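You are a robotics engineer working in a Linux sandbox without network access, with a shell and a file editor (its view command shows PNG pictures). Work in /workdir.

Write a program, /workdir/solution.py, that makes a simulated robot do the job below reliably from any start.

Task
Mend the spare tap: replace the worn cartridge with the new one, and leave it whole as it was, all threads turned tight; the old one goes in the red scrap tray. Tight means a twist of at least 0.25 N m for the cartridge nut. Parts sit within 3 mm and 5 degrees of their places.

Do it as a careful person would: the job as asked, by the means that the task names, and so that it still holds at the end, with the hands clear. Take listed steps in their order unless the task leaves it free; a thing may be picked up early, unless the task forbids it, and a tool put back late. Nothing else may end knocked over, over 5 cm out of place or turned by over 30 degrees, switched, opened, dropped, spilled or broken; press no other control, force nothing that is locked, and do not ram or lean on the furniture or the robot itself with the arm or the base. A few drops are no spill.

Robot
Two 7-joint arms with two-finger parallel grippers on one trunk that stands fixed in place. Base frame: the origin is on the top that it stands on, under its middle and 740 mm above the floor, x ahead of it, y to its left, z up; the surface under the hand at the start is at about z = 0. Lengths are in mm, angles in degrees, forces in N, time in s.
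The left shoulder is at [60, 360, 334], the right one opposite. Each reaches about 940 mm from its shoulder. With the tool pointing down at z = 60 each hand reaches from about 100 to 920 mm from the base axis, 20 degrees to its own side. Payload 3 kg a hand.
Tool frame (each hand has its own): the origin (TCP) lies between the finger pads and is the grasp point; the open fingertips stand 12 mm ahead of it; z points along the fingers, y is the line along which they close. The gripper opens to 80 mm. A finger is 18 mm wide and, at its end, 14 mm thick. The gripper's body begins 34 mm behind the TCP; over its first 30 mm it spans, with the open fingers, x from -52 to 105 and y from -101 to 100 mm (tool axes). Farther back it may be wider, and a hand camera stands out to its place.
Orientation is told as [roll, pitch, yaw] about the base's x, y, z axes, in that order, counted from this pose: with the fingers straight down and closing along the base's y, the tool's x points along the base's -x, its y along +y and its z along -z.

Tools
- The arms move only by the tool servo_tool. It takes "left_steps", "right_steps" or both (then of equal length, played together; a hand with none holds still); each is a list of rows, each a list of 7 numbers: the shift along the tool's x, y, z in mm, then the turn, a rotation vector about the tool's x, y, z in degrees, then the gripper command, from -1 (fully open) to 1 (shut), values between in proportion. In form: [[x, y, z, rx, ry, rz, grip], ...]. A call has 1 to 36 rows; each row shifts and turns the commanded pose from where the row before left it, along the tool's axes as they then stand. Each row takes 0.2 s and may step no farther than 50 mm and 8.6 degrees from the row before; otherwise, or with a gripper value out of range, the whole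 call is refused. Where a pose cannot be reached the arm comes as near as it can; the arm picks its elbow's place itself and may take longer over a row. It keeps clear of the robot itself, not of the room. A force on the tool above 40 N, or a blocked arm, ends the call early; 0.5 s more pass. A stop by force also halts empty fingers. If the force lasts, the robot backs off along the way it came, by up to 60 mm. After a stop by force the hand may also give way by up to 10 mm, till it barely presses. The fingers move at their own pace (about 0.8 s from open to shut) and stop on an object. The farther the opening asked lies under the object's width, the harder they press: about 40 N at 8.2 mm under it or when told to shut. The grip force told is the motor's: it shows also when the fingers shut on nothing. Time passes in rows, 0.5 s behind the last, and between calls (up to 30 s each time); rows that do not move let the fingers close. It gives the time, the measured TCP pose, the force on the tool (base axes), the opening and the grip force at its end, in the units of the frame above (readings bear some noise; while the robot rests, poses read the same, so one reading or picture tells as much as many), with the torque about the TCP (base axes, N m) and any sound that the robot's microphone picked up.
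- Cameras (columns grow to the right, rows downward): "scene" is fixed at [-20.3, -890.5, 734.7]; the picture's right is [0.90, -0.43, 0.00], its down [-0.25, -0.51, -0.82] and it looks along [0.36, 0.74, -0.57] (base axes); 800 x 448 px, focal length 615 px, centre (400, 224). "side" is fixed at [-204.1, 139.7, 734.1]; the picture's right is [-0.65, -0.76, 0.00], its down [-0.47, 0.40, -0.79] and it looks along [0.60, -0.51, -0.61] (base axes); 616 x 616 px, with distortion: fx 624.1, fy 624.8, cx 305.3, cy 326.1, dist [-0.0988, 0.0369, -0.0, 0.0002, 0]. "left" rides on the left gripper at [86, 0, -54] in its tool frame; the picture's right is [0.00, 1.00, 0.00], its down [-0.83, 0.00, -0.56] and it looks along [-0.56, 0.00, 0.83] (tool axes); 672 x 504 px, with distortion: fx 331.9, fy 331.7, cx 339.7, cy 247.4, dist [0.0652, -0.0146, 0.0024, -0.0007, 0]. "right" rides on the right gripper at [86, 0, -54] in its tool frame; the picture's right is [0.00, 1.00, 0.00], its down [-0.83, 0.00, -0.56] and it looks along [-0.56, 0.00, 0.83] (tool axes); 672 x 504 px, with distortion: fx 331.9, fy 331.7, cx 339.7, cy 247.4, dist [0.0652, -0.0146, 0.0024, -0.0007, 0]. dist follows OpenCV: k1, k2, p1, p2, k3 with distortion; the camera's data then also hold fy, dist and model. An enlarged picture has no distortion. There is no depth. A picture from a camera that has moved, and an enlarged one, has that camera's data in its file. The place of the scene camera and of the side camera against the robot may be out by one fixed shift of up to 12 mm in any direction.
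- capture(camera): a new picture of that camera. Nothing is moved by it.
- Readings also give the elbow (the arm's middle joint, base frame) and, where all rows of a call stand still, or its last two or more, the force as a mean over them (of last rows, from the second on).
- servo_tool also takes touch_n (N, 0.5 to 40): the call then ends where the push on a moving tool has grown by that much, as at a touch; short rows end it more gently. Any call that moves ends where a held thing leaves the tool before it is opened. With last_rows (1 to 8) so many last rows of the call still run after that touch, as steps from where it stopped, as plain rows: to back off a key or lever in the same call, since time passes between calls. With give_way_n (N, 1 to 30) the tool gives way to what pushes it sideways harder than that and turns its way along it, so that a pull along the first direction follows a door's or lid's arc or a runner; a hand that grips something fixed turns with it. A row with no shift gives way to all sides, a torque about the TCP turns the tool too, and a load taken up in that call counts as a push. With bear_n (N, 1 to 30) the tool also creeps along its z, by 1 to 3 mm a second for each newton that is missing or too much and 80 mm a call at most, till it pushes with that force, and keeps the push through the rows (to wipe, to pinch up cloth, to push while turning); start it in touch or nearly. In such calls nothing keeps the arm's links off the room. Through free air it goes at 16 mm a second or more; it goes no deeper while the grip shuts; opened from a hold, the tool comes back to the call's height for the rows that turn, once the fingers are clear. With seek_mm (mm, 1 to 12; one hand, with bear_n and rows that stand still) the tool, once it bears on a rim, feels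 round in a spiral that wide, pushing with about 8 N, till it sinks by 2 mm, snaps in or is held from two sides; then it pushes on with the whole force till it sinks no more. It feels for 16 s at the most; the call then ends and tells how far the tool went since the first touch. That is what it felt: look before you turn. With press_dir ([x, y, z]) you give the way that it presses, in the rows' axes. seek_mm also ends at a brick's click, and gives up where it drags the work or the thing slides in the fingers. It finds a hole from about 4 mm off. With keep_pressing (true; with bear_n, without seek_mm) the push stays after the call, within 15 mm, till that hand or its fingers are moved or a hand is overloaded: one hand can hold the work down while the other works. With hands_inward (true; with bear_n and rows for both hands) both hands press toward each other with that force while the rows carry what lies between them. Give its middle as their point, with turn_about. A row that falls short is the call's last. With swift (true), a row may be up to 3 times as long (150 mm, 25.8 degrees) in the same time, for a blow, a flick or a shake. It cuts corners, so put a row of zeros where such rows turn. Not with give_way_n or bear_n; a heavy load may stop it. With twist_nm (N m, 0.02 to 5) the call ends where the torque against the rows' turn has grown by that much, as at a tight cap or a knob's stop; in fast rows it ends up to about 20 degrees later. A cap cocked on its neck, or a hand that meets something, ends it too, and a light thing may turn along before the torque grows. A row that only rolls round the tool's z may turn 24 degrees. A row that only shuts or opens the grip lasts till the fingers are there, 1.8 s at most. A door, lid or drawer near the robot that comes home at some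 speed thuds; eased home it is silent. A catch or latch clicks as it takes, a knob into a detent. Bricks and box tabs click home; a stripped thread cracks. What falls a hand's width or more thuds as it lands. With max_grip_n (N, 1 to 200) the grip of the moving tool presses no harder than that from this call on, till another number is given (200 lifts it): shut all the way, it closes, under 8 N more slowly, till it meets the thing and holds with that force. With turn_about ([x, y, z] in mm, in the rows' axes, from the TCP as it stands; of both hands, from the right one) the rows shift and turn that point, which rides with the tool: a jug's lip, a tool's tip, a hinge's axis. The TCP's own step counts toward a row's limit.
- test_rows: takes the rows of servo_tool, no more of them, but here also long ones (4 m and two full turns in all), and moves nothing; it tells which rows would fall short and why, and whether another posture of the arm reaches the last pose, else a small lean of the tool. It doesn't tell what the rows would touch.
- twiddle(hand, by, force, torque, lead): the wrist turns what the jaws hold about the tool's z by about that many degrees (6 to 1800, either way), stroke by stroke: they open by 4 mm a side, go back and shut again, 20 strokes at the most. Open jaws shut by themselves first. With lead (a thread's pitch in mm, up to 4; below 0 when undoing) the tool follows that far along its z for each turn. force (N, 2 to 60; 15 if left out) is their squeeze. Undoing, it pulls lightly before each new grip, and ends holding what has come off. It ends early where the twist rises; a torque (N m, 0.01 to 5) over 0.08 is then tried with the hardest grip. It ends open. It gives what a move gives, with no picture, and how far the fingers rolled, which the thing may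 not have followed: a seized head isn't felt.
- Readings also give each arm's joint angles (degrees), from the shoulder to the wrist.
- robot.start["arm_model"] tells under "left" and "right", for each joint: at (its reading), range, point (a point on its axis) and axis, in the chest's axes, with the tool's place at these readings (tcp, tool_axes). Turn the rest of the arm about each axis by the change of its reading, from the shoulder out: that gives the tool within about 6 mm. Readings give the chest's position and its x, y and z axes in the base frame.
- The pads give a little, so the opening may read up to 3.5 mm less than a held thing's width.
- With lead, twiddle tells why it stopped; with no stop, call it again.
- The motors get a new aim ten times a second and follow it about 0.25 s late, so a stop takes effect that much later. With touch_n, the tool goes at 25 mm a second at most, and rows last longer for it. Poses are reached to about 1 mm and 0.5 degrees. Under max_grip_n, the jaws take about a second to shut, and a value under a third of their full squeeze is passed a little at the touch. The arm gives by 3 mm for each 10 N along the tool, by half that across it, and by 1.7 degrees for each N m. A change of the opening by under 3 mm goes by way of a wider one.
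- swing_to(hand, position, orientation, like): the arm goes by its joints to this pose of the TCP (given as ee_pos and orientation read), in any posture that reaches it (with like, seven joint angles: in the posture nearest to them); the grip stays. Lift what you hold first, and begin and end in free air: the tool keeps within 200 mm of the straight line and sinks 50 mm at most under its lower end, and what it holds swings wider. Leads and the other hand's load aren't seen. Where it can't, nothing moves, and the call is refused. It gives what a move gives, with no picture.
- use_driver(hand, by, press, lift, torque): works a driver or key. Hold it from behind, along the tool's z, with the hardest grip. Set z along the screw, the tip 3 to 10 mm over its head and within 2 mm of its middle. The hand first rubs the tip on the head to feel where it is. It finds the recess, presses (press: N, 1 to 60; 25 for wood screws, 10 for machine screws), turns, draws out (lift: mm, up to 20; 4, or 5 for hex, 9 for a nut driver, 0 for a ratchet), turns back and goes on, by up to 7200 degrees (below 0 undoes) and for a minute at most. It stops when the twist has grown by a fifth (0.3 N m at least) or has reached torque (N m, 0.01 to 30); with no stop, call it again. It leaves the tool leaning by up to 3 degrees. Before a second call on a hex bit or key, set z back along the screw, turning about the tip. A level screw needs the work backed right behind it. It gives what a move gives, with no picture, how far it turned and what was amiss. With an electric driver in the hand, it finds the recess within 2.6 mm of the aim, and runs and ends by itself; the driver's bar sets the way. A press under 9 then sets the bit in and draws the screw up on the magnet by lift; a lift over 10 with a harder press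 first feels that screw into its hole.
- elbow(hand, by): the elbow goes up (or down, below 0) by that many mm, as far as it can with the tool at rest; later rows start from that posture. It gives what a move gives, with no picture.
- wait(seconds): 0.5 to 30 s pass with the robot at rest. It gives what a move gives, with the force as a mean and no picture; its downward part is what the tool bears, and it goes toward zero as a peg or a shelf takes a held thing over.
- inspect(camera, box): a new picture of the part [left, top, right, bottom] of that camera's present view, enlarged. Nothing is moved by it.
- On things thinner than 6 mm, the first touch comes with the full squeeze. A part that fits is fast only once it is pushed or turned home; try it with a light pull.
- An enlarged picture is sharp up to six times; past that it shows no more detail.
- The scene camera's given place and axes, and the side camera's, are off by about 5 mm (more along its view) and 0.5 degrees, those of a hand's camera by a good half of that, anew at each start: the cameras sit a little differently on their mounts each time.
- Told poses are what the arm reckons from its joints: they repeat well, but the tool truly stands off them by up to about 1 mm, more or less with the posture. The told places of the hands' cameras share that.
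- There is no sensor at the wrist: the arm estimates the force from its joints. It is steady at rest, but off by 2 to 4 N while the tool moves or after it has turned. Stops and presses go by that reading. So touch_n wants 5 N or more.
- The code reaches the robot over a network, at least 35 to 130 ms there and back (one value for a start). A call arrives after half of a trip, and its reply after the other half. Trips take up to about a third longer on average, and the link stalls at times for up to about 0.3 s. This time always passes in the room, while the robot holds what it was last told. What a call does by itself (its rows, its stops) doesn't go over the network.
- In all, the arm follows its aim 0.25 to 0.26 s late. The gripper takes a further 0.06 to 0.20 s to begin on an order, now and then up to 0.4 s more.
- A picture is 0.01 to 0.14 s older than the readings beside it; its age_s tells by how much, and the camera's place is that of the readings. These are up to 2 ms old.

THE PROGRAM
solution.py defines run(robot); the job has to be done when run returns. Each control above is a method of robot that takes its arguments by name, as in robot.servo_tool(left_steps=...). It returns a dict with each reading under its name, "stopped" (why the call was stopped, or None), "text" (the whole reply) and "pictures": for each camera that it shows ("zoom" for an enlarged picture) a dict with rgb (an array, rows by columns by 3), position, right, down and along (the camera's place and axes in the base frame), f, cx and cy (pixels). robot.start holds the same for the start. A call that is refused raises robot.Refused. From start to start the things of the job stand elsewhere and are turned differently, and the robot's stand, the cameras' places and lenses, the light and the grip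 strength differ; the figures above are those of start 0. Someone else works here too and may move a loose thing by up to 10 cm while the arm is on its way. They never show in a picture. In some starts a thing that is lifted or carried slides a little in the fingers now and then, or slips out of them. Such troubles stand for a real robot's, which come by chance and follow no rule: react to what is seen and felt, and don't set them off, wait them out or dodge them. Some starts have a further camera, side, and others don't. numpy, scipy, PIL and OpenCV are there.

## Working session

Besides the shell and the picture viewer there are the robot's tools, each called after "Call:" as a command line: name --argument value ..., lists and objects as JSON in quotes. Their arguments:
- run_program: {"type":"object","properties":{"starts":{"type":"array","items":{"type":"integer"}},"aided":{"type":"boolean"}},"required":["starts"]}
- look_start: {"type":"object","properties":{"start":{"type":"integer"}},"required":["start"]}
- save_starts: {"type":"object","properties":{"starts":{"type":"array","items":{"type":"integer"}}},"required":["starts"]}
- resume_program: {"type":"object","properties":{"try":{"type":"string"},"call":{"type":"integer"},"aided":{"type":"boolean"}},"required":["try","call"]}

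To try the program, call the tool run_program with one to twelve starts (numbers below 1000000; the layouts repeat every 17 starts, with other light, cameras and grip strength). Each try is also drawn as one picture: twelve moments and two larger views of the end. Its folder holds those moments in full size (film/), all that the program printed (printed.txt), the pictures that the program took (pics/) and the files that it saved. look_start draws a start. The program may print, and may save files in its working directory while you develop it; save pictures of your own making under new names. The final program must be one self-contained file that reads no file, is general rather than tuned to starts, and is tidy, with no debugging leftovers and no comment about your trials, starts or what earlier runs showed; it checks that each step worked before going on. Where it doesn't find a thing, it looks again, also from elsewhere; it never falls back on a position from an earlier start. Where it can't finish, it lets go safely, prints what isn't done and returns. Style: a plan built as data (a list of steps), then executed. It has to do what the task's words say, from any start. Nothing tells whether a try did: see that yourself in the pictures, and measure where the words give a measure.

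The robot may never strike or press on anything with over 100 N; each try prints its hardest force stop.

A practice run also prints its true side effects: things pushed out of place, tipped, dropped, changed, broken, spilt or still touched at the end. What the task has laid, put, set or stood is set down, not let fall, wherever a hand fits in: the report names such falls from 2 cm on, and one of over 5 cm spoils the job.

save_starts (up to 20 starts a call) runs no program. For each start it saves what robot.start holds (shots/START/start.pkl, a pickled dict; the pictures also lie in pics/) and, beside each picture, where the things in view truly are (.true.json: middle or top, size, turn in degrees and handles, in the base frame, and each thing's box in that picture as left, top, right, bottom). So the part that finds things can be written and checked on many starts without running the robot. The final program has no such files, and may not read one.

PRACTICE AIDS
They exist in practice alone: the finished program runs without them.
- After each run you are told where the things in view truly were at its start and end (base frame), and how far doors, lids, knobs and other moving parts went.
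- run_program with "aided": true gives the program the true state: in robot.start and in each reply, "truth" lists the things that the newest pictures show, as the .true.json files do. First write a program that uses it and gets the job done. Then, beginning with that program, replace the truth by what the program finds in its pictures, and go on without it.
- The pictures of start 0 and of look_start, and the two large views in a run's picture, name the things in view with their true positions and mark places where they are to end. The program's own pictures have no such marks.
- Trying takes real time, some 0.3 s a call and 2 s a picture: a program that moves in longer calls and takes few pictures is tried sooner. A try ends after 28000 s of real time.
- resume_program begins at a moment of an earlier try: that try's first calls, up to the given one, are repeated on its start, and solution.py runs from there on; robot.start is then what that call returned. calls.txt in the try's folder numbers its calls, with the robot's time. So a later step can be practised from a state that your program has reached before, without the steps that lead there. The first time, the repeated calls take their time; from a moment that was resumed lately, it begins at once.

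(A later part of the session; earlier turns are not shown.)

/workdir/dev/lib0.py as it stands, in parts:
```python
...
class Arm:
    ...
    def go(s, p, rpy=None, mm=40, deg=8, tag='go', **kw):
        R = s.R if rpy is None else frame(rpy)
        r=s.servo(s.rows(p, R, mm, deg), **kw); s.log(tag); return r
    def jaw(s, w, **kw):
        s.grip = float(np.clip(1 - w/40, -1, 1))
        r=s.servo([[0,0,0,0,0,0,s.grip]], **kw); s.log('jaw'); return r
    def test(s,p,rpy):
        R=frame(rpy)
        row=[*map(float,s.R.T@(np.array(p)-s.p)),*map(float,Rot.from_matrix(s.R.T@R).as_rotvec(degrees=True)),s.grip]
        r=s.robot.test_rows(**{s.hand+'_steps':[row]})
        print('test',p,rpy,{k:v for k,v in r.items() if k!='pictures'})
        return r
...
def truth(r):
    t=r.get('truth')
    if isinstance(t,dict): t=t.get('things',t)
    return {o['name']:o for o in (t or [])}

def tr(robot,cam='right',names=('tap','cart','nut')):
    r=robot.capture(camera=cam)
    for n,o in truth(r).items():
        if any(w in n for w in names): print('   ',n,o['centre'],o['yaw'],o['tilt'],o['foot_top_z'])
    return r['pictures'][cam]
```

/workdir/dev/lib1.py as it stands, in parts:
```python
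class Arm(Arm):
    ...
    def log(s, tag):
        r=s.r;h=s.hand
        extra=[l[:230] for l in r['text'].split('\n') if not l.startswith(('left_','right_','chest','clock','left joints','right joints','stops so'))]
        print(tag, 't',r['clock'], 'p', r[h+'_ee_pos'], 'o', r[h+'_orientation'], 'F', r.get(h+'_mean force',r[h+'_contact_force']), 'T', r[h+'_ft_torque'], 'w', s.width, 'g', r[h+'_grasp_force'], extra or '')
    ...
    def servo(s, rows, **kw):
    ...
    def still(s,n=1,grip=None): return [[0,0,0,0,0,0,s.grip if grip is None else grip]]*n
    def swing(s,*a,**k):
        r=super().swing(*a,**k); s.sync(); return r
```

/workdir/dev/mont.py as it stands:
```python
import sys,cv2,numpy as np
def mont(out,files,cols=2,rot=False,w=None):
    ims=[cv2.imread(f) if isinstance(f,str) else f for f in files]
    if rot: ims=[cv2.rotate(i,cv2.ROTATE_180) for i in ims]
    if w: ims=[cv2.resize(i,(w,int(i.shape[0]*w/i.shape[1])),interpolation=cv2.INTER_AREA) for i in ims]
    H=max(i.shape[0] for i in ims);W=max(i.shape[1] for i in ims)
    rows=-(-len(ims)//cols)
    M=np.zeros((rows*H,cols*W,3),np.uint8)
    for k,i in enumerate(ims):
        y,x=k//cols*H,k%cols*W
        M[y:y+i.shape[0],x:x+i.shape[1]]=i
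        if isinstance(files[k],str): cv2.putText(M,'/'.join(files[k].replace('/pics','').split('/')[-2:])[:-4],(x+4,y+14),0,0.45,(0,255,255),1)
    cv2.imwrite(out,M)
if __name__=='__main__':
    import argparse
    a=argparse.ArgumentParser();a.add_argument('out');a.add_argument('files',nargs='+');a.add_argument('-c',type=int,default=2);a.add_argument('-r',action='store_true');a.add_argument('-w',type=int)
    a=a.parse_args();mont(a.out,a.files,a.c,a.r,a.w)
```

View /workdir/start0/pics/000_scene.png

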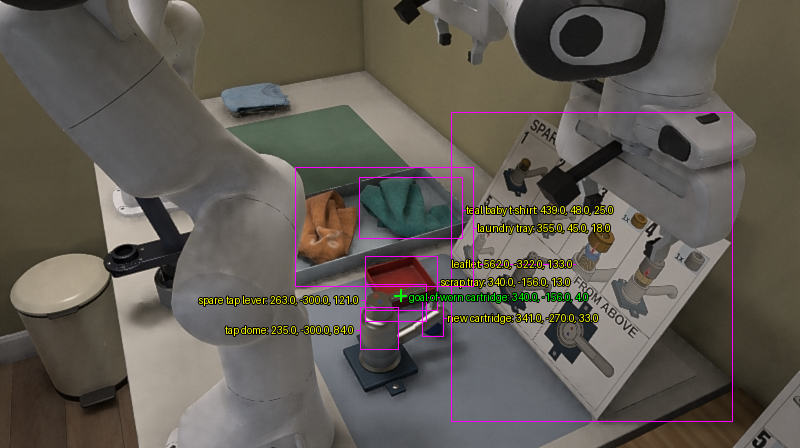

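```bash
cd /workdir; for d in runs/0*; do echo $d $(ls $d | tr '\n' ' '); done; tail -60 runs/014_start1/printed.txt | cut -c1-250
```

```text
runs/002_start1 calls.txt film film.png leaf.pkl leaf.png pics printed.txt solution.py
runs/003_start1 c0.pkl c0.png c1.pkl c1.png c2.pkl c2.png calls.txt film film.png leaf.pkl leaf.png leaf2.pkl leaf2.png leafz0.pkl leafz0.png leafz1.pkl leafz1.png leafz2.pkl leafz2.png leafz3.pkl leafz3.png pics printed.txt solution.py tap0.pkl tap0.png tap1.pkl tap1.png tap2.pkl tap2.png
runs/004_start1 a0.pkl a0.png a1.pkl a1.png a2.pkl a2.png a3.pkl a3.png a4.pkl a4.png a5.pkl a5.png a6.pkl a6.png calls.txt film film.png pics printed.txt solution.py
runs/005_start1 a0.pkl a0.png a1.pkl a1.png a2.pkl a2.png a3.pkl a3.png a4.pkl a4.png a5.pkl a5.png calls.txt film film.png pics printed.txt solution.py
runs/006_start1 a0.pkl a0.png a1.pkl a1.png a2.pkl a2.png a3.pkl a3.png a4.pkl a4.png a5.pkl a5.png a6.pkl a6.png a7.pkl a7.png a8.pkl a8.png a9.pkl a9.png calls.txt film film.png pics printed.txt solution.py
runs/007_start1 a3.pkl a3.png a5.pkl a5.png a6.pkl a6.png calls.txt film film.png pics printed.txt solution.py
runs/008_start1 a3.pkl a3.png a5.pkl a5.png a6.pkl a6.png a7.pkl a7.png calls.txt film film.png pics printed.txt solution.py
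runs/009_start1 calls.txt film film.png pics printed.txt solution.py
runs/010_start1 a0.pkl a0.png calls.txt film film.png pics printed.txt solution.py
runs/011_start1 a0.pkl a0.png calls.txt film film.png pics printed.txt solution.py
runs/012_start1 a3.pkl a3.png a7.pkl a7.png a8.pkl a8.png calls.txt cock0.pkl cock0.png cock1.pkl cock1.png film film.png pics printed.txt solution.py
runs/013_start1 calls.txt film film.png pics printed.txt solution.py
runs/014_start1 calls.txt film film.png pics printed.txt solution.py
+2 t 401.2 p [234.8, -200.2, 92.9] o [0.0, 0.0, -22.5] F [1.3, -1.9, 3.5] T [0.28, 0.18, 0.13] w 48.6 g 40.0 
     tz [0.04, -0.21, -0.22]
+2 t 405.2 p [235.5, -200.7, 92.6] o [-0.2, 0.0, -24.9] F [1.9, -7.3, 0.7] T [0.28, 0.12, 0.13] w 48.3 g 40.2 
     tz [-0.1, -0.22, -0.16]
    cartridge nut [235.0, -200.0, 85.0] 128.0 0 [74.0, 97.0]
+2 t 409.2 p [234.9, -200.1, 92.7] o [-0.2, 0.0, -26.7] F [-0.2, -5.8, 1.3] T [0.37, -0.02, -0.08] w 48.3 g 39.3 
     tz [-0.15, -0.07, -0.32]
+2 t 413.2 p [235.3, -200.4, 92.7] o [-0.2, 0.0, -28.2] F [1.0, -3.6, 0.7] T [-0.39, 0.27, 0.27] w 48.0 g 38.5 
     tz [0.23, 0.04, 0.0]
jaw t 418.3 p [235.3, -200.3, 92.8] o [-0.2, -0.1, -28.8] F [0.96, -1.9, -0.64] T [0.2, 0.2, -0.12] w 75.0 g 0.0 
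     tz [-0.11, -0.13, -0.13]
    cartridge nut [235.0, -200.0, 85.0] 128.0 0 [74.0, 97.0]
go t 422.9 p [235.5, -199.3, 159.7] o [0.0, -0.1, 0.3] F [-0.4, 0.7, 0.0] T [-0.03, -0.03, -0.14] w 75.0 g 0.1 
go t 424.3 p [119.9, -158.9, 159.8] o [-0.2, -0.3, -0.1] F [0.0, -1.1, 0.1] T [0.3, -0.06, -0.15] w 75.0 g 0.0 
go t 425.7 p [119.9, -159.6, 31.4] o [0.0, 0.0, -0.1] F [1.1, 0.1, 1.3] T [0.07, 0.07, 0.0] w 75.0 g 0.0 
jaw t 427.4 p [119.9, -159.3, 31.4] o [0.0, -0.1, -0.1] F [1.15, 0.39, 0.26] T [-0.06, 0.12, -0.04] w 54.3 g 40.2 
go t 430.0 p [119.8, -159.0, 169.6] o [0.1, 0.1, -0.2] F [0.3, 1.7, 0.6] T [-0.19, -0.03, 0.06] w 0.0 g 26.9 ['stopped in row 7 (left hand): the held thing left the tool; the commanded pose is now the measured one']
go t 431.3 p [235.4, -199.7, 170.2] o [0.2, 0.2, -0.3] F [-0.5, 0.2, 0.5] T [-0.06, 0.06, -0.04] w 0.0 g 27.2 
go t 432.7 p [237.1, -200.2, 136.6] o [0.0, 0.0, -0.3] F [0.8, -0.1, 2.5] T [0.23, 0.01, 0.13] w 0.0 g 27.5 
go t 433.8 p [237.1, -200.2, 136.6] o [0.1, 0.1, -0.3] F [-0.3, 0.4, 0.7] T [-0.08, -0.04, -0.19] w 0.0 g 27.5 ["stopped in row 3 (left hand): the force on the tool changed by as much as was asked; the commanded pose now lies on the row's line, as fa
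go t 434.6 p [237.0, -200.2, 136.6] o [0.0, 0.1, 0.2] F [-0.5, 0.9, 2.6] T [-0.12, 0.04, -0.16] w 0.0 g 26.9 
go t 435.4 p [237.0, -200.3, 136.6] o [0.1, 0.0, 0.3] F [2.1, 4.9, 5.2] T [-0.17, 0.03, -0.15] w 0.0 g 27.5 
go t 436.5 p [236.3, -200.6, 136.5] o [0.1, 0.1, 0.3] F [0.8, 0.9, 1.4] T [-0.01, -0.04, 0.02] w 0.0 g 26.6 ["stopped in row 3 (left hand): the force on the tool changed by as much as was asked; the commanded pose now lies on the row's line, as far a
go t 437.3 p [234.6, -201.5, 136.7] o [-0.3, -0.3, 0.3] F [2.2, 1.9, 2.4] T [0.04, -0.01, -0.12] w 0.0 g 27.3 
go t 438.1 p [234.5, -201.5, 136.7] o [-0.4, -0.3, 0.3] F [2.9, 0.6, 4.2] T [0.01, -0.04, -0.11] w 0.0 g 26.7 
go t 439.3 p [234.2, -200.8, 136.3] o [-0.4, -0.2, 0.2] F [-0.3, -0.7, 0.7] T [0.21, -0.05, 0.03] w 0.0 g 26.8 ["stopped in row 3 (left hand): the force on the tool changed by as much as was asked; the commanded pose now lies on the row's line, as fa
bear t 440.9 p [234.2, -200.8, 136.3] o [-0.3, -0.2, 0.3] F [-2.17, 6.3, 14.24] T [0.27, -0.06, 0.06] w 0.0 g 27.3 
jaw t 442.9 p [234.2, -200.6, 136.2] o [-0.3, -0.1, 0.3] F [-0.21, 0.16, 1.82] T [-0.04, -0.01, -0.01] w 74.7 g 0.1 
go t 443.8 p [234.1, -199.6, 154.1] o [0.1, 0.1, -0.3] F [0.4, 0.7, 0.0] T [-0.05, 0.0, 0.05] w 74.7 g 0.1 
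go t 445.3 p [156.2, -70.1, 153.7] o [0.0, 0.1, -0.2] F [-0.4, -0.6, 1.8] T [0.12, -0.09, 0.13] w 74.7 g 0.1 
go t 446.9 p [156.1, -70.0, 12.8] o [0.5, 0.5, -0.1] F [0.3, -0.3, 1.9] T [0.01, 0.0, 0.02] w 74.7 g 0.0 ['stopped in row 4 (left hand): the force on the tool passed its limit at 40 N (the readings are from after the stop); the commanded pose is now 
jaw t 448.7 p [156.1, -70.1, 12.7] o [0.5, 0.5, -0.1] F [0.85, -0.5, 0.42] T [0.12, 0.06, 0.1] w 0.0 g 30.2 
go t 450.9 p [154.2, -70.8, 159.9] o [0.0, 0.0, -0.1] F [1.1, -0.1, -0.2] T [0.17, -0.05, 0.03] w 0.0 g 29.5 
go t 452.2 p [234.2, -200.5, 160.0] o [0.3, 0.1, -0.1] F [-0.3, 0.1, 2.1] T [-0.12, -0.02, 0.04] w 0.0 g 29.9 
-- 2 0 0
go t 453.2 p [236.4, -200.6, 143.9] o [0.1, 0.0, -0.1] F [-1.2, 0.2, 1.7] T [-0.01, -0.16, 0.13] w 0.0 g 29.3 
go t 455.2 p [236.5, -200.6, 136.4] o [0.1, 0.0, -0.1] F [1.2, -0.1, 1.7] T [0.17, 0.15, -0.21] w 0.0 g 30.2 ["stopped in row 7 (left hand): the force on the tool changed by as much as was asked; the commanded pose now lies on the row's line, as far 
go t 456.2 p [237.4, -200.2, 144.1] o [0.1, -0.1, -0.1] F [0.6, -0.1, -0.5] T [0.05, 0.04, -0.1] w 0.0 g 30.1 
-- 0 -1.5 0
go t 457.0 p [234.9, -201.6, 143.6] o [0.1, -0.1, -0.1] F [1.5, 0.3, -0.2] T [0.04, 0.03, -0.22] w 0.0 g 29.4 
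go t 459.0 p [235.0, -201.5, 136.5] o [0.1, 0.0, -0.1] F [-0.1, 1.0, 1.1] T [-0.13, 0.32, 0.09] w 0.0 g 29.9 ["stopped in row 7 (left hand): the force on the tool changed by as much as was asked; the commanded pose now lies on the row's line, as far 
go t 460.0 p [235.1, -201.3, 144.2] o [-0.4, -0.3, -0.1] F [1.2, 1.1, 0.0] T [-0.19, 0.18, 0.07] w 0.0 g 29.6 
-- -1 0 0
go t 460.8 p [233.8, -199.3, 143.9] o [-0.4, -0.3, -0.1] F [1.9, 1.2, 0.9] T [-0.15, 0.35, 0.13] w 0.0 g 30.0 
go t 462.8 p [233.9, -199.9, 136.7] o [-0.3, -0.3, -0.1] F [-1.6, 1.4, -1.2] T [-0.08, -0.23, 0.0] w 0.0 g 30.0 ["stopped in row 7 (left hand): the force on the tool changed by as much as was asked; the commanded pose now lies on the row's line, as f
go t 463.9 p [233.5, -200.0, 143.7] o [0.1, -0.1, -0.1] F [-3.0, 0.4, -3.3] T [-0.11, -0.39, -0.1] w 0.0 g 29.4 
-- 0 0 6
go t 464.7 p [235.1, -200.1, 144.1] o [0.1, 0.0, 6.3] F [-4.1, -0.9, -2.6] T [0.19, -0.47, -0.01] w 0.0 g 29.8 
go t 466.6 p [234.5, -200.4, 136.6] o [0.1, 0.0, 6.2] F [0.0, -2.4, 2.0] T [0.21, -0.08, 0.07] w 0.0 g 29.5 ["stopped in row 7 (left hand): the force on the tool changed by as much as was asked; the commanded pose now lies on the row's line, as far a
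go t 467.6 p [235.7, -199.9, 143.7] o [0.1, 0.0, 6.2] F [0.6, -1.6, 1.8] T [0.03, -0.06, 0.03] w 0.0 g 29.4 
-- 0 0 -10
go t 468.6 p [235.5, -200.0, 144.0] o [-0.1, 0.2, -10.2] F [2.5, 0.4, 1.0] T [-0.16, 0.4, -0.06] w 0.0 g 29.7 
go t 470.6 p [235.4, -200.1, 136.3] o [-0.1, 0.3, -10.0] F [1.1, -1.5, 1.9] T [0.24, 0.08, 0.15] w 0.0 g 29.6 ["stopped in row 7 (left hand): the force on the tool changed by as much as was asked; the commanded pose now lies on the row's line, as far
go t 471.6 p [235.5, -199.9, 144.1] o [0.2, -0.2, -10.0] F [-0.5, -0.7, -0.9] T [-0.02, -0.18, -0.03] w 0.0 g 29.7 
-- 0 0 0
go t 472.6 p [235.4, -200.0, 143.7] o [0.2, -0.1, 0.1] F [-0.2, -2.2, 1.2] T [0.26, -0.07, -0.04] w 0.0 g 29.8 
go t 474.6 p [235.4, -199.7, 136.5] o [0.2, -0.1, -0.1] F [-0.1, 1.8, 0.3] T [-0.12, 0.1, 0.23] w 0.0 g 29.9 ["stopped in row 7 (left hand): the force on the tool changed by as much as was asked; the commanded pose now lies on the row's line, as far 
bear t 476.2 p [235.4, -199.7, 136.5] o [0.1, -0.2, -0.1] F [-2.14, 8.43, 14.39] T [-0.13, 0.11, 0.2] w 0.0 g 29.5 
jaw t 478.0 p [235.3, -199.5, 136.3] o [0.2, -0.1, -0.1] F [0.33, 2.3, -0.09] T [-0.22, 0.1, 0.18] w 74.7 g 0.0 
go t 479.0 p [234.2, -200.0, 172.9] o [-0.1, 0.1, -0.1] F [0.4, 2.1, -0.8] T [-0.32, 0.09, 0.05] w 74.7 g 0.1 
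```

```bash
cd /workdir; python3 dev/mont.py my/m1.png runs/003_start1/tap0.png runs/003_start1/tap1.png runs/003_start1/c0.png runs/003_start1/c1.png runs/003_start1/leaf.png runs/004_start1/a0.png runs/004_start1/a2.png runs/004_start1/a4.png runs/004_start1/a6.png -c 3 -w 500; ls runs/003_start1/pics | head -30; cat runs/014_start1/calls.txt | tail -5
```

```text
000_left.json
000_left.png
000_right.json
000_right.png
000_scene.json
000_scene.png
000_side.json
000_side.png
001_zoom.json
001_zoom.png
004_left.json
004_left.png
005_zoom.json
005_zoom.png
006_zoom.json
006_zoom.png
007_zoom.json
007_zoom.png
008_zoom.json
008_zoom.png
011_left.json
011_left.png
012_zoom.json
012_zoom.png
014_left.json
014_left.png
015_zoom.json
015_zoom.png
019_left.json
019_left.png
419 474.6 s capture
420 476.2 s servo_tool
421 478.0 s servo_tool
422 479.0 s servo_tool
423 479.1 s capture
```

View /workdir/my/m1.png

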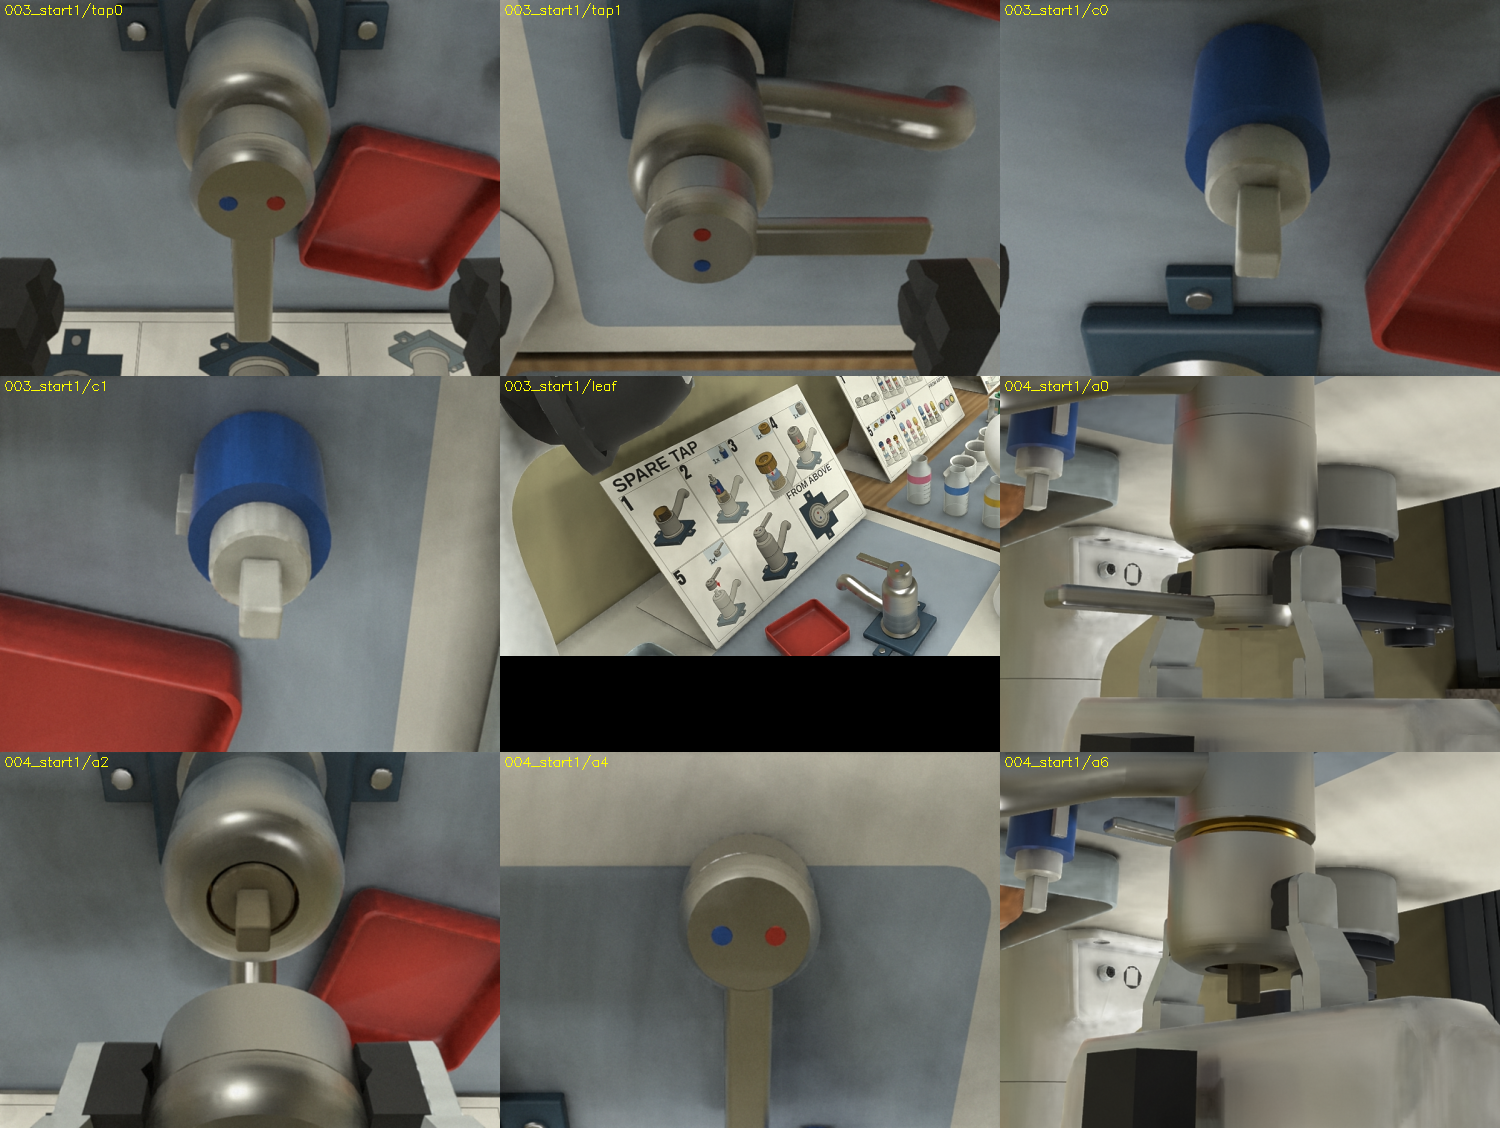

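```bash
cd /workdir; cat > dev/e11.py <<'EOF'
def run(robot):
    L=Arm(robot,'left'); Rr=Arm(robot,'right')
    T=truth(robot.start); x,y=T['tap dome']['centre'][:2]
    print(x,y)
    Rr.swing([300,-650,400],[0,0,0],like=[-50,-20,0,130,0,70,-50])
    def t(n): tr(robot,'left',names=(n,))
    L.go([x,y,200],[0,0,0])
    r=L.test([x,y,123],[0,0,0]); r=L.test([80,-330,60],[0,0,0])
    L.go([x,y,123],[0,0,0],mm=20)
    L.jaw(0)
    for z in (125,127,129,131,133): L.go([x,y,z],mm=1)
    L.go([x,y,146],[0,0,0],mm=5)
    for dx,dy,dw in ((1,0,0),(2,0,0),(0,-1.5,0),(-3,0,0),(0,0,6),(0,0,-12),(0,0,0)):
        print('--',dx,dy,dw)
        L.go([x+dx,y+dy,144],[0,0,dw],mm=10)
        L.go([x+dx,y+dy,117],[0,0,dw],mm=2,touch_n=10)
        t('lever')
        L.servo(L.still(5),bear_n=20); L.log('bear')
        t('lever')
        L.go([x+dx,y+dy,144],[0,0,dw],mm=5)
    L.go([x,y,170],[0,0,0],mm=10)
    L.go([x-50,y-120,170],[0,0,0]);L.go([x-50,y-120,25],[0,0,0],mm=20);L.go([x-50,y-120,13],[0,0,0],mm=2,touch_n=7)
    L.jaw(75); L.go([x-50,y-120,170],[0,0,0]); L.go([x,y,170],[0,0,0]); L.go([x,y,93],[0,0,0],mm=20)
    L.jaw(0)
    for z in (95,97,99,101,103): L.go([x,y,z],mm=1)
    L.go([x,y,170],[0,0,0],mm=10)
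    for dx,dy in ((1,0),(2,0),(0,-2),(-3,0),(0,0)):
        print('--',dx,dy)
        L.go([x+dx,y+dy,135],[0,0,0],mm=10)
        L.go([x+dx,y+dy,88],[0,0,0],mm=3,touch_n=10)
        t('dome')
        L.servo(L.still(5),bear_n=20); L.log('bear')
        t('dome')
        if dx or dy: L.go([x+dx,y+dy,135],[0,0,0],mm=5)
    L.jaw(75);t('dome')
    L.go([x,y,170],[0,0,0])
EOF
cat dev/lib0.py dev/lib1.py dev/e11.py > solution.py
```

```text
(no output)
```

Call:
run_program --starts '[3,8]' --aided true

```text
start 3: the program crashed; ended at 66 s after 56 calls; force stops 0; side effects: tp lever is still touched; picture: runs/015_start3/film.png
truly, at the start (base frame, mm): new cartridge middle [305.0, -112.0, 33.0], turned -67.0 degrees; tap dome middle [285.0, -250.0, 84.0], turned -90.0 degrees; spare tap lever middle [313.0, -250.0, 121.0], turned -90.0 degrees; red scrap tray top [403.0, -178.0, 4.0], turned 95.0 degrees; pink baby bottle middle [440.0, -601.0, 53.0], turned -105.0 degrees; blue baby bottle middle [350.0, -601.0, 53.0], turned -80.0 degrees; leaflet middle [592.0, -256.0, 133.0], turned -88.0 degrees; yellow baby bottle middle [260.0, -601.0, 53.0], turned -70.0 degrees; teal baby t-shirt middle [489.0, 98.0, 25.0], its own corners (two of the hem, then the upper outer ends) [[540.0, 158.0, 6.0], [534.0, 133.0, 5.0], [573.0, 80.0, 9.0], [473.0, 136.0, 10.0]], the middle of its top edge [441.0, 92.0, 9.0], 29% lying open; scrap tray middle [403.0, -178.0, 13.0], turned -85.0 degrees; laundry tray middle [405.0, 95.0, 18.0], turned -90.0 degrees; orange baby t-shirt middle [315.0, 109.0, 23.0], its own corners (two of the hem, then the upper outer ends) [[318.0, 94.0, 9.0], [325.0, 112.0, 5.0], [257.0, 169.0, 5.0], [395.0, 114.0,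 5.0]], the middle of its top edge [303.0, 9.0, 6.0], 29% lying open
truly, at the end (base frame, mm): new cartridge middle [305.0, -112.0, 33.0], turned -67.0 degrees; tap dome middle [285.0, -250.0, 84.0], turned -90.0 degrees; spare tap lever middle [286.0, -320.0, 159.0], turned -90.0 degrees; red scrap tray top [403.0, -178.0, 4.0], turned 95.0 degrees; scrap tray middle [403.0, -178.0, 13.0], turned -85.0 degrees; yellow baby bottle middle [260.0, -601.0, 53.0], turned -70.0 degrees; blue baby bottle middle [350.0, -601.0, 53.0], turned -80.0 degrees; leaflet middle [592.0, -256.0, 133.0], turned -88.0 degrees; pink baby bottle middle [440.0, -601.0, 53.0], turned -105.0 degrees; bottle nipple middle [285.0, -701.0, 19.0], turned -90.0 degrees; pink bottle collar middle [190.0, -686.0, 10.0], turned -90.0 degrees; bottle nipple middle [285.0, -776.0, 19.0], turned -90.0 degrees; yellow bottle collar middle [190.0, -771.0, 10.0], turned -90.0 degrees; bottle holder middle [400.0, -836.0, 18.0], turned -90.0 degrees
250.2, 122.3] o [-0.1, 0.0, -12.2] F [-2.1, 4.3, -1.9] T [-0.12, -0.04, -0.04] w 37.4 g 28.9 ['heard: snap', "stopped in row 10 (left hand): the force on the tool changed by as much as was asked; the commanded pose now lies on the row's line, as far along as the tool got"]
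    spare tap lever [312.0, -256.0, 121.0] -102.0 0 [108.0, 133.0]
bear t 52.6 p [284.7, -250.3, 122.3] o [-0.1, -0.1, -12.2] F [-6.94, 16.28, 17.05] T [-0.01, -0.02, -0.06] w 37.4 g 29.1 
    spare tap lever [312.0, -256.0, 121.0] -102.0 0 [108.0, 133.0]
go t 54.3 p [285.4, -250.1, 133.2] o [0.1, 0.2, -11.8] F [-1.8, 1.1, -3.9] T [0.13, 0.06, 0.14] w 37.4 g 29.4 ['heard: pop']
-- 0 0 0
go t 55.3 p [285.7, -250.1, 133.6] o [0.2, 0.3, 0.3] F [-1.8, 1.5, -1.7] T [0.13, 0.08, -0.05] w 37.4 g 28.3 
go t 57.8 p [284.7, -250.3, 122.4] o [0.0, 0.0, 0.2] F [-3.0, 3.9, -1.1] T [-0.06, -0.03, 0.16] w 37.4 g 28.8 ['heard: snap', "stopped in row 10 (left hand): the force on the tool changed by as much as was asked; the commanded pose now lies on the row's line, as far along as the tool got"]
    spare tap lever [313.0, -250.0, 121.0] -90.0 0 [108.0, 133.0]
bear t 59.5 p [284.7, -250.3, 122.3] o [0.0, 0.0, 0.2] F [-7.99, 14.32, 16.9] T [0.01, 0.01, 0.15] w 37.4 g 28.9 
    spare tap lever [313.0, -250.0, 121.0] -90.0 0 [108.0, 133.0]
go t 61.2 p [285.5, -250.7, 133.5] o [0.1, 0.2, 0.2] F [-3.8, 2.6, -2.3] T [-0.08, -0.14, 0.1] w 37.4 g 29.1 ['heard: pop']
go t 62.4 p [287.6, -250.4, 160.9] o [0.1, 0.1, 0.2] F [-0.4, 0.5, -1.1] T [0.0, -0.08, 0.17] w 37.4 g 29.1 
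SHORT t 65.5 p [258.0, -319.8, 161.1] o [-0.2, 0.2, 0.0] F [0.5, 2.1, -0.1] T [-0.01, 0.05, 0.06] w 37.4 g 29.3 ['left hand out of reach, approached as far as the arm can: row 3 (row 3: the arm would meet the other arm; short by 22.0 mm and 0.0 degrees)']
Traceback (most recent call last):
  File "solution.py", line 124, in run
    L.go([x-50,y-120,170],[0,0,0]);L.go([x-50,y-120,25],[0,0,0],mm=20);L.go([x-50,y-120,13],[0,0,0],mm=2,touch_n=7)
    ~~~~^^^^^^^^^^^^^^^^^^^^^^^^^^
  File "solution.py", line 38, in go
    r=s.servo(s.rows(p, R, mm, deg), **kw); s.log(tag); return r
  File "solution.py", line 94, in servo
    s.log('SHORT'); raise RuntimeError('short')
                    ^^^^^^^^^^^^^^^^^^^^^^^^^^^
RuntimeError: short

start 8: the program crashed; ended at 61 s after 56 calls; force stops 0; side effects: tp lever is still touched; picture: runs/015_start8/film.png
truly, at the start (base frame, mm): new cartridge middle [223.0, -35.0, 33.0], turned 61.0 degrees; tap dome middle [285.0, -200.0, 84.0], turned -90.0 degrees; spare tap lever middle [313.0, -200.0, 121.0], turned -90.0 degrees; red scrap tray top [393.0, -86.0, 4.0], turned -62.0 degrees; leaflet middle [597.0, -230.0, 133.0], turned -92.0 degrees; pink baby bottle middle [440.0, -551.0, 53.0], turned -105.0 degrees; teal baby t-shirt middle [489.0, 148.0, 25.0], its own corners (two of the hem, then the upper outer ends) [[540.0, 208.0, 6.0], [534.0, 183.0, 5.0], [573.0, 130.0, 9.0], [473.0, 186.0, 10.0]], the middle of its top edge [441.0, 142.0, 9.0], 29% lying open; blue baby bottle middle [350.0, -551.0, 53.0], turned -80.0 degrees; scrap tray middle [393.0, -86.0, 13.0], turned 118.0 degrees; laundry tray middle [405.0, 145.0, 18.0], turned -90.0 degrees; yellow baby bottle middle [260.0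, -551.0, 53.0], turned -70.0 degrees; orange baby t-shirt middle [315.0, 159.0, 23.0], its own corners (two of the hem, then the upper outer ends) [[318.0, 144.0, 9.0], [325.0, 162.0, 5.0], [257.0, 219.0, 5.0], [395.0, 164.0, 5.0]], the middle of its top edge [303.0, 59.0, 6.0], 29% lying open; bottle nipple middle [285.0, -651.0, 19.0], turned -90.0 degrees
truly, at the end (base frame, mm): new cartridge middle [223.0, -35.0, 33.0], turned 61.0 degrees; tap dome middle [285.0, -200.0, 84.0], turned -90.0 degrees; spare tap lever middle [267.0, -310.0, 160.0], turned -90.0 degrees; worn cartridge middle [283.0, -200.0, 91.0], turned -90.0 degrees; red scrap tray top [393.0, -86.0, 4.0], turned -62.0 degrees; yellow baby bottle middle [260.0, -551.0, 53.0], turned -70.0 degrees; blue baby bottle middle [350.0, -551.0, 53.0], turned -80.0 degrees; scrap tray middle [393.0, -86.0, 13.0], turned 118.0 degrees; pink baby bottle middle [440.0, -551.0, 53.0], turned -105.0 degrees; pink bottle collar middle [190.0, -636.0, 10.0], turned -90.0 degrees; leaflet middle [597.0, -230.0, 133.0], turned -92.0 degrees; bottle nipple middle [285.0, -651.0, 19.0], turned -90.0 degrees; bottle nipple middle [285.0, -726.0, 19.0], turned -90.0 degrees; yellow bottle collar middle [190.0, -721.0, 10.0], turned -90.0 degrees; bottle holder middle [400.0, -786.0, 18.0], turned -90.0 degrees
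8 
go t 47.1 p [283.3, -202.8, 138.0] o [-0.5, -0.2, -11.9] F [-0.7, 0.2, 0.8] T [-0.23, -0.12, -0.04] w 37.4 g 30.6 ["stopped in row 4 (left hand): the force on the tool changed by as much as was asked; the commanded pose now lies on the row's line, as far along as the tool got"]
    spare tap lever [310.0, -209.0, 137.0] -102.0 1 [124.0, 150.0]
bear t 48.7 p [283.5, -203.3, 137.9] o [-0.3, -0.3, -11.9] F [-3.72, 6.41, 16.33] T [0.07, -0.03, -0.06] w 37.4 g 30.4 
    spare tap lever [310.0, -209.0, 137.0] -102.0 0 [124.0, 149.0]
go t 49.8 p [285.0, -199.3, 135.1] o [0.0, 0.2, -12.1] F [-0.6, -0.7, -0.6] T [-0.3, -0.07, -0.03] w 37.4 g 30.9 
-- 0 0 0
go t 50.7 p [285.0, -199.2, 134.8] o [0.1, 0.2, -0.3] F [-1.0, 0.3, -1.8] T [-0.23, 0.01, 0.03] w 37.4 g 31.4 
go t 53.1 p [285.1, -199.7, 122.3] o [0.0, 0.2, -0.4] F [-0.2, -2.2, 0.3] T [-0.08, -0.22, 0.0] w 37.4 g 30.8 ['heard: snap', "stopped in row 9 (left hand): the force on the tool changed by as much as was asked; the commanded pose now lies on the row's line, as far along as the tool got"]
    spare tap lever [313.0, -200.0, 121.0] -90.0 0 [108.0, 133.0]
bear t 54.7 p [285.1, -199.7, 122.3] o [0.0, 0.1, -0.4] F [-1.66, 4.28, 16.66] T [0.15, -0.16, -0.01] w 37.4 g 31.5 
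    spare tap lever [313.0, -200.0, 121.0] -90.0 0 [108.0, 133.0]
go t 56.3 p [284.7, -199.3, 135.4] o [0.0, 0.1, 0.1] F [0.1, -1.2, -0.7] T [0.1, -0.08, 0.01] w 37.4 g 30.8 ['heard: pop']
go t 57.5 p [284.6, -199.8, 162.2] o [-0.1, 0.1, 0.1] F [-0.4, 1.3, -1.1] T [-0.12, -0.13, -0.25] w 37.4 g 30.9 
SHORT t 61.0 p [240.0, -309.4, 161.7] o [0.0, 0.0, 0.2] F [0.0, 0.0, 0.9] T [0.03, -0.02, -0.13] w 37.4 g 30.9 ['left hand out of reach, approached as far as the arm can: row 4 (row 4: the arm would meet the other arm; short by 11.0 mm and 0.0 degrees)']
Traceback (most recent call last):
  File "solution.py", line 124, in run
    L.go([x-50,y-120,170],[0,0,0]);L.go([x-50,y-120,25],[0,0,0],mm=20);L.go([x-50,y-120,13],[0,0,0],mm=2,touch_n=7)
    ~~~~^^^^^^^^^^^^^^^^^^^^^^^^^^
  File "solution.py", line 38, in go
    r=s.servo(s.rows(p, R, mm, deg), **kw); s.log(tag); return r
  File "solution.py", line 94, in servo
    s.log('SHORT'); raise RuntimeError('short')
                    ^^^^^^^^^^^^^^^^^^^^^^^^^^^
RuntimeError: short
```

```bash
cd /workdir; cut -c1-900 runs/015_start3/printed.txt | head -7;  sed 's/the force on the tool changed.*//' runs/015_start3/printed.txt | sed -n 8,70p | cut -c1-200
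```

```text
285.0 -250.0
swing t 1.8 p [299.3, -650.4, 400.0] o [0.1, -0.1, 0.1] F [-1.9, 1.3, -0.4] T [-0.18, -0.37, -0.02] w 80.1 g 0.0 
go t 4.2 p [284.1, -250.6, 199.8] o [0.1, -0.1, 0.0] F [-0.3, 0.6, -0.7] T [-0.07, -0.06, 0.09] w 80.1 g 0.0 
test [285.0, -250.0, 123] [0, 0, 0] {'stopped': None, 'text': 'every row is in reach', 'every row is in reach': '', 'truth': [{'name': 'new cartridge', 'centre': [305.0, -112.0, 33.0], 'size': [35.0, 38.0, 66.0], 'yaw': -67.0, 'tilt': 0, 'foot_top_z': [0.0, 66.0]}, {'name': 'tap dome', 'centre': [285.0, -250.0, 84.0], 'size': [55.0, 55.0, 44.0], 'yaw': -90.0, 'tilt': 0, 'foot_top_z': [62.0, 106.0]}, {'name': 'spare tap lever', 'centre': [313.0, -250.0, 121.0], 'size': [38.0, 93.0, 25.0], 'yaw': -90.0, 'tilt': 0, 'foot_top_z': [108.0, 133.0]}, {'name': 'red scrap tray', 'top': [403.0, -178.0, 4.0], 'size': [90.0, 90.0], 'yaw': 95.0}, {'name': 'scrap tray', 'centre': [403.0, -178.0, 13.0], 'size': [100.0, 100.0, 25.0], 'yaw': -85.0, 'tilt': 0, 'foot_top_z': [0.0, 25.0]}, {'name': 'leaflet', 'centre': [592.0, -256.0, 133.0], 'size': [420.0, 193.0, 265.0], 'yaw': -88.0, 'tilt': 0, 'foot_top_
test [80, -330, 60] [0, 0, 0] {'stopped': None, 'text': 'left hand would fall short: row 1 (row 1: the arm would meet the other arm; short by 193.0 mm and 0.0 degrees; no clear posture reaches the last pose from here)', 'left hand would fall short': 'row 1 (row 1: the arm would meet the other arm; short by 193.0 mm and 0.0 degrees; no clear posture reaches the last pose from here)', 'truth': [{'name': 'new cartridge', 'centre': [305.0, -112.0, 33.0], 'size': [35.0, 38.0, 66.0], 'yaw': -67.0, 'tilt': 0, 'foot_top_z': [0.0, 66.0]}, {'name': 'tap dome', 'centre': [285.0, -250.0, 84.0], 'size': [55.0, 55.0, 44.0], 'yaw': -90.0, 'tilt': 0, 'foot_top_z':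 [62.0, 106.0]}, {'name': 'spare tap lever', 'centre': [313.0, -250.0, 121.0], 'size': [38.0, 93.0, 25.0], 'yaw': -90.0, 'tilt': 0, 'foot_top_z': [108.0, 133.0]}, {'name': 'red scrap tray', 'top': [403.0, -178.0, 4.0], 'size': [90.0, 90.0], 'ya
go t 5.8 p [284.5, -250.2, 122.2] o [0.0, 0.0, 0.0] F [-0.3, 0.2, 0.4] T [0.02, 0.03, 0.0] w 80.1 g 0.0 
jaw t 7.5 p [284.4, -250.2, 122.3] o [0.0, 0.0, 0.0] F [-0.56, 0.23, 0.39] T [0.02, -0.01, 0.0] w 37.4 g 29.3 
go t 8.5 p [284.4, -250.2, 122.3] o [0.0, 0.0, 0.0] F [-0.4, -1.3, -4.9] T [-0.03, -0.06, 0.01] w 37.4 g 28.6 
go t 9.5 p [284.8, -250.4, 126.2] o [0.0, 0.0, 0.0] F [0.5, 0.5, -2.0] T [-0.03, 0.08, -0.08] w 37.4 g 28.5 ['heard: pop']
go t 10.5 p [284.8, -250.2, 128.3] o [0.0, 0.0, 0.0] F [0.9, 1.2, -2.5] T [-0.19, 0.18, -0.12] w 37.4 g 29.0 
go t 11.5 p [284.6, -250.3, 130.4] o [0.0, 0.0, 0.0] F [0.8, 1.0, -3.4] T [-0.16, 0.21, -0.12] w 37.4 g 28.9 
go t 12.5 p [284.7, -250.2, 132.0] o [0.0, 0.0, 0.0] F [-0.2, 0.9, -3.1] T [-0.22, 0.09, -0.09] w 37.4 g 29.3 
go t 13.7 p [284.4, -249.9, 145.2] o [0.0, 0.0, 0.0] F [0.1, 0.2, -1.5] T [0.04, -0.03, 0.02] w 37.4 g 29.2 
-- 1 0 0
go t 14.5 p [285.4, -250.7, 143.4] o [0.0, 0.0, 0.0] F [-0.2, 0.7, -1.0] T [0.0, 0.03, 0.09] w 37.4 g 28.9 
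go t 17.8 p [284.4, -250.0, 122.5] o [0.0, 0.0, -0.1] F [-1.0, -0.7, 0.5] T [0.16, -0.1, -0.06] w 37.4 g 28.9 ['heard: snap', "stopped in row 14 (left hand): 
    spare tap lever [313.0, -250.0, 121.0] -90.0 0 [108.0, 133.0]
bear t 19.5 p [284.4, -250.0, 122.5] o [0.0, -0.1, -0.1] F [-5.62, 9.18, 16.44] T [0.24, -0.11, -0.02] w 37.4 g 28.8 
    spare tap lever [313.0, -250.0, 121.0] -90.0 0 [108.0, 133.0]
go t 21.2 p [285.5, -250.0, 134.2] o [0.0, 0.2, -0.1] F [-3.3, -0.3, -3.1] T [-0.11, 0.07, -0.02] w 37.4 g 28.6 ['heard: pop']
-- 2 0 0
go t 22.0 p [285.5, -250.0, 134.2] o [0.0, 0.2, -0.1] F [-3.2, -0.3, -3.1] T [-0.11, 0.07, -0.02] w 37.4 g 29.3 
go t 24.4 p [284.8, -250.0, 122.8] o [0.0, -0.1, -0.1] F [-8.0, 2.5, 0.6] T [-0.19, -0.24, 0.07] w 37.4 g 29.2 ['heard: snap', "stopped in row 9 (left hand): 
    spare tap lever [313.0, -250.0, 121.0] -90.0 0 [108.0, 133.0]
bear t 26.1 p [284.8, -250.0, 122.7] o [0.0, -0.1, -0.1] F [-12.28, 12.2, 16.48] T [-0.07, -0.19, 0.08] w 37.4 g 29.2 
    spare tap lever [313.0, -250.0, 121.0] -90.0 0 [108.0, 133.0]
go t 27.8 p [285.8, -250.1, 132.5] o [0.1, 0.3, -0.2] F [-9.2, -0.5, -3.8] T [-0.09, 0.1, 0.03] w 37.4 g 28.7 ['heard: pop']
-- 0 -1.5 0
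go t 28.6 p [285.8, -250.3, 132.9] o [0.2, 0.3, -0.1] F [-7.0, 3.5, -3.0] T [-0.09, 0.05, 0.0] w 37.4 g 28.4 
go t 30.2 p [285.4, -250.8, 129.6] o [0.4, 0.4, -0.1] F [-4.8, 4.0, 2.6] T [0.09, 0.05, 0.04] w 37.4 g 29.0 ["stopped in row 5 (left hand): 
    spare tap lever [313.0, -251.0, 127.0] -90.0 1 [114.0, 141.0]
bear t 31.9 p [284.9, -250.1, 122.5] o [0.3, 0.2, -0.2] F [-10.57, 10.87, 12.99] T [0.19, -0.14, 0.07] w 37.4 g 29.2 ['heard: snap']
    spare tap lever [313.0, -250.0, 121.0] -90.0 1 [107.0, 134.0]
go t 33.6 p [285.4, -250.9, 131.8] o [0.4, 0.4, 0.3] F [-7.7, 5.6, -5.6] T [0.12, -0.04, 0.01] w 37.4 g 28.6 ['heard: pop']
-- -3 0 0
go t 34.4 p [285.3, -250.9, 134.9] o [0.1, 0.2, 0.4] F [-0.7, 1.1, -3.0] T [0.18, -0.11, 0.0] w 37.4 g 28.5 
go t 36.9 p [285.2, -250.8, 123.7] o [-0.1, 0.1, 0.3] F [-1.1, 2.0, 3.2] T [0.0, 0.03, -0.07] w 37.4 g 29.1 ["stopped in row 9 (left hand): 
    spare tap lever [313.0, -250.0, 122.0] -90.0 1 [109.0, 135.0]
bear t 38.6 p [284.7, -250.4, 122.6] o [0.0, -0.1, 0.3] F [-4.53, 13.22, 16.26] T [0.06, 0.02, 0.01] w 37.4 g 28.5 ['heard: snap']
    spare tap lever [313.0, -250.0, 121.0] -90.0 0 [108.0, 133.0]
go t 40.3 p [284.1, -250.6, 135.5] o [-0.3, 0.1, 0.0] F [1.9, 1.6, -0.5] T [-0.08, 0.02, -0.03] w 37.4 g 28.8 ['heard: pop']
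-- 0 0 6
go t 41.1 p [284.5, -250.9, 135.7] o [-0.2, 0.2, 6.1] F [-1.2, 3.3, 0.2] T [-0.05, -0.03, -0.03] w 37.4 g 29.1 
go t 43.7 p [284.7, -250.2, 122.4] o [-0.1, 0.1, 6.1] F [-1.7, 4.7, -0.9] T [0.09, 0.04, 0.1] w 37.4 g 28.5 ['heard: snap', "stopped in row 10 (left hand): 
    spare tap lever [312.0, -247.0, 121.0] -84.0 0 [108.0, 133.0]
bear t 45.4 p [284.7, -250.2, 122.3] o [-0.2, 0.0, 6.1] F [-4.62, 13.58, 16.47] T [0.27, 0.1, 0.13] w 37.4 g 28.6 
    spare tap lever [312.0, -247.0, 121.0] -84.0 0 [108.0, 133.0]
go t 47.1 p [284.9, -250.8, 133.4] o [-0.2, 0.2, 6.1] F [-1.8, 2.0, -4.2] T [-0.07, 0.24, 0.1] w 37.4 g 29.0 ['heard: pop']
-- 0 0 -12
go t 48.3 p [284.8, -250.9, 134.5] o [0.0, 0.2, -12.2] F [-4.0, 3.3, -1.5] T [0.03, 0.17, 0.0] w 37.4 g 28.7 
go t 50.9 p [284.7, -250.2, 122.3] o [-0.1, 0.0, -12.2] F [-2.1, 4.3, -1.9] T [-0.12, -0.04, -0.04] w 37.4 g 28.9 ['heard: snap', "stopped in row 10 (left hand): 
    spare tap lever [312.0, -256.0, 121.0] -102.0 0 [108.0, 133.0]
bear t 52.6 p [284.7, -250.3, 122.3] o [-0.1, -0.1, -12.2] F [-6.94, 16.28, 17.05] T [-0.01, -0.02, -0.06] w 37.4 g 29.1 
    spare tap lever [312.0, -256.0, 121.0] -102.0 0 [108.0, 133.0]
go t 54.3 p [285.4, -250.1, 133.2] o [0.1, 0.2, -11.8] F [-1.8, 1.1, -3.9] T [0.13, 0.06, 0.14] w 37.4 g 29.4 ['heard: pop']
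-- 0 0 0
go t 55.3 p [285.7, -250.1, 133.6] o [0.2, 0.3, 0.3] F [-1.8, 1.5, -1.7] T [0.13, 0.08, -0.05] w 37.4 g 28.3 
go t 57.8 p [284.7, -250.3, 122.4] o [0.0, 0.0, 0.2] F [-3.0, 3.9, -1.1] T [-0.06, -0.03, 0.16] w 37.4 g 28.8 ['heard: snap', "stopped in row 10 (left hand): 
    spare tap lever [313.0, -250.0, 121.0] -90.0 0 [108.0, 133.0]
bear t 59.5 p [284.7, -250.3, 122.3] o [0.0, 0.0, 0.2] F [-7.99, 14.32, 16.9] T [0.01, 0.01, 0.15] w 37.4 g 28.9 
    spare tap lever [313.0, -250.0, 121.0] -90.0 0 [108.0, 133.0]
go t 61.2 p [285.5, -250.7, 133.5] o [0.1, 0.2, 0.2] F [-3.8, 2.6, -2.3] T [-0.08, -0.14, 0.1] w 37.4 g 29.1 ['heard: pop']
go t 62.4 p [287.6, -250.4, 160.9] o [0.1, 0.1, 0.2] F [-0.4, 0.5, -1.1] T [0.0, -0.08, 0.17] w 37.4 g 29.1 
SHORT t 65.5 p [258.0, -319.8, 161.1] o [-0.2, 0.2, 0.0] F [0.5, 2.1, -0.1] T [-0.01, 0.05, 0.06] w 37.4 g 29.3 ['left hand out of reach, approached as far as the arm can: row 3 (row 3: the arm would 
Traceback (most recent call last):
  File "solution.py", line 124, in run
```

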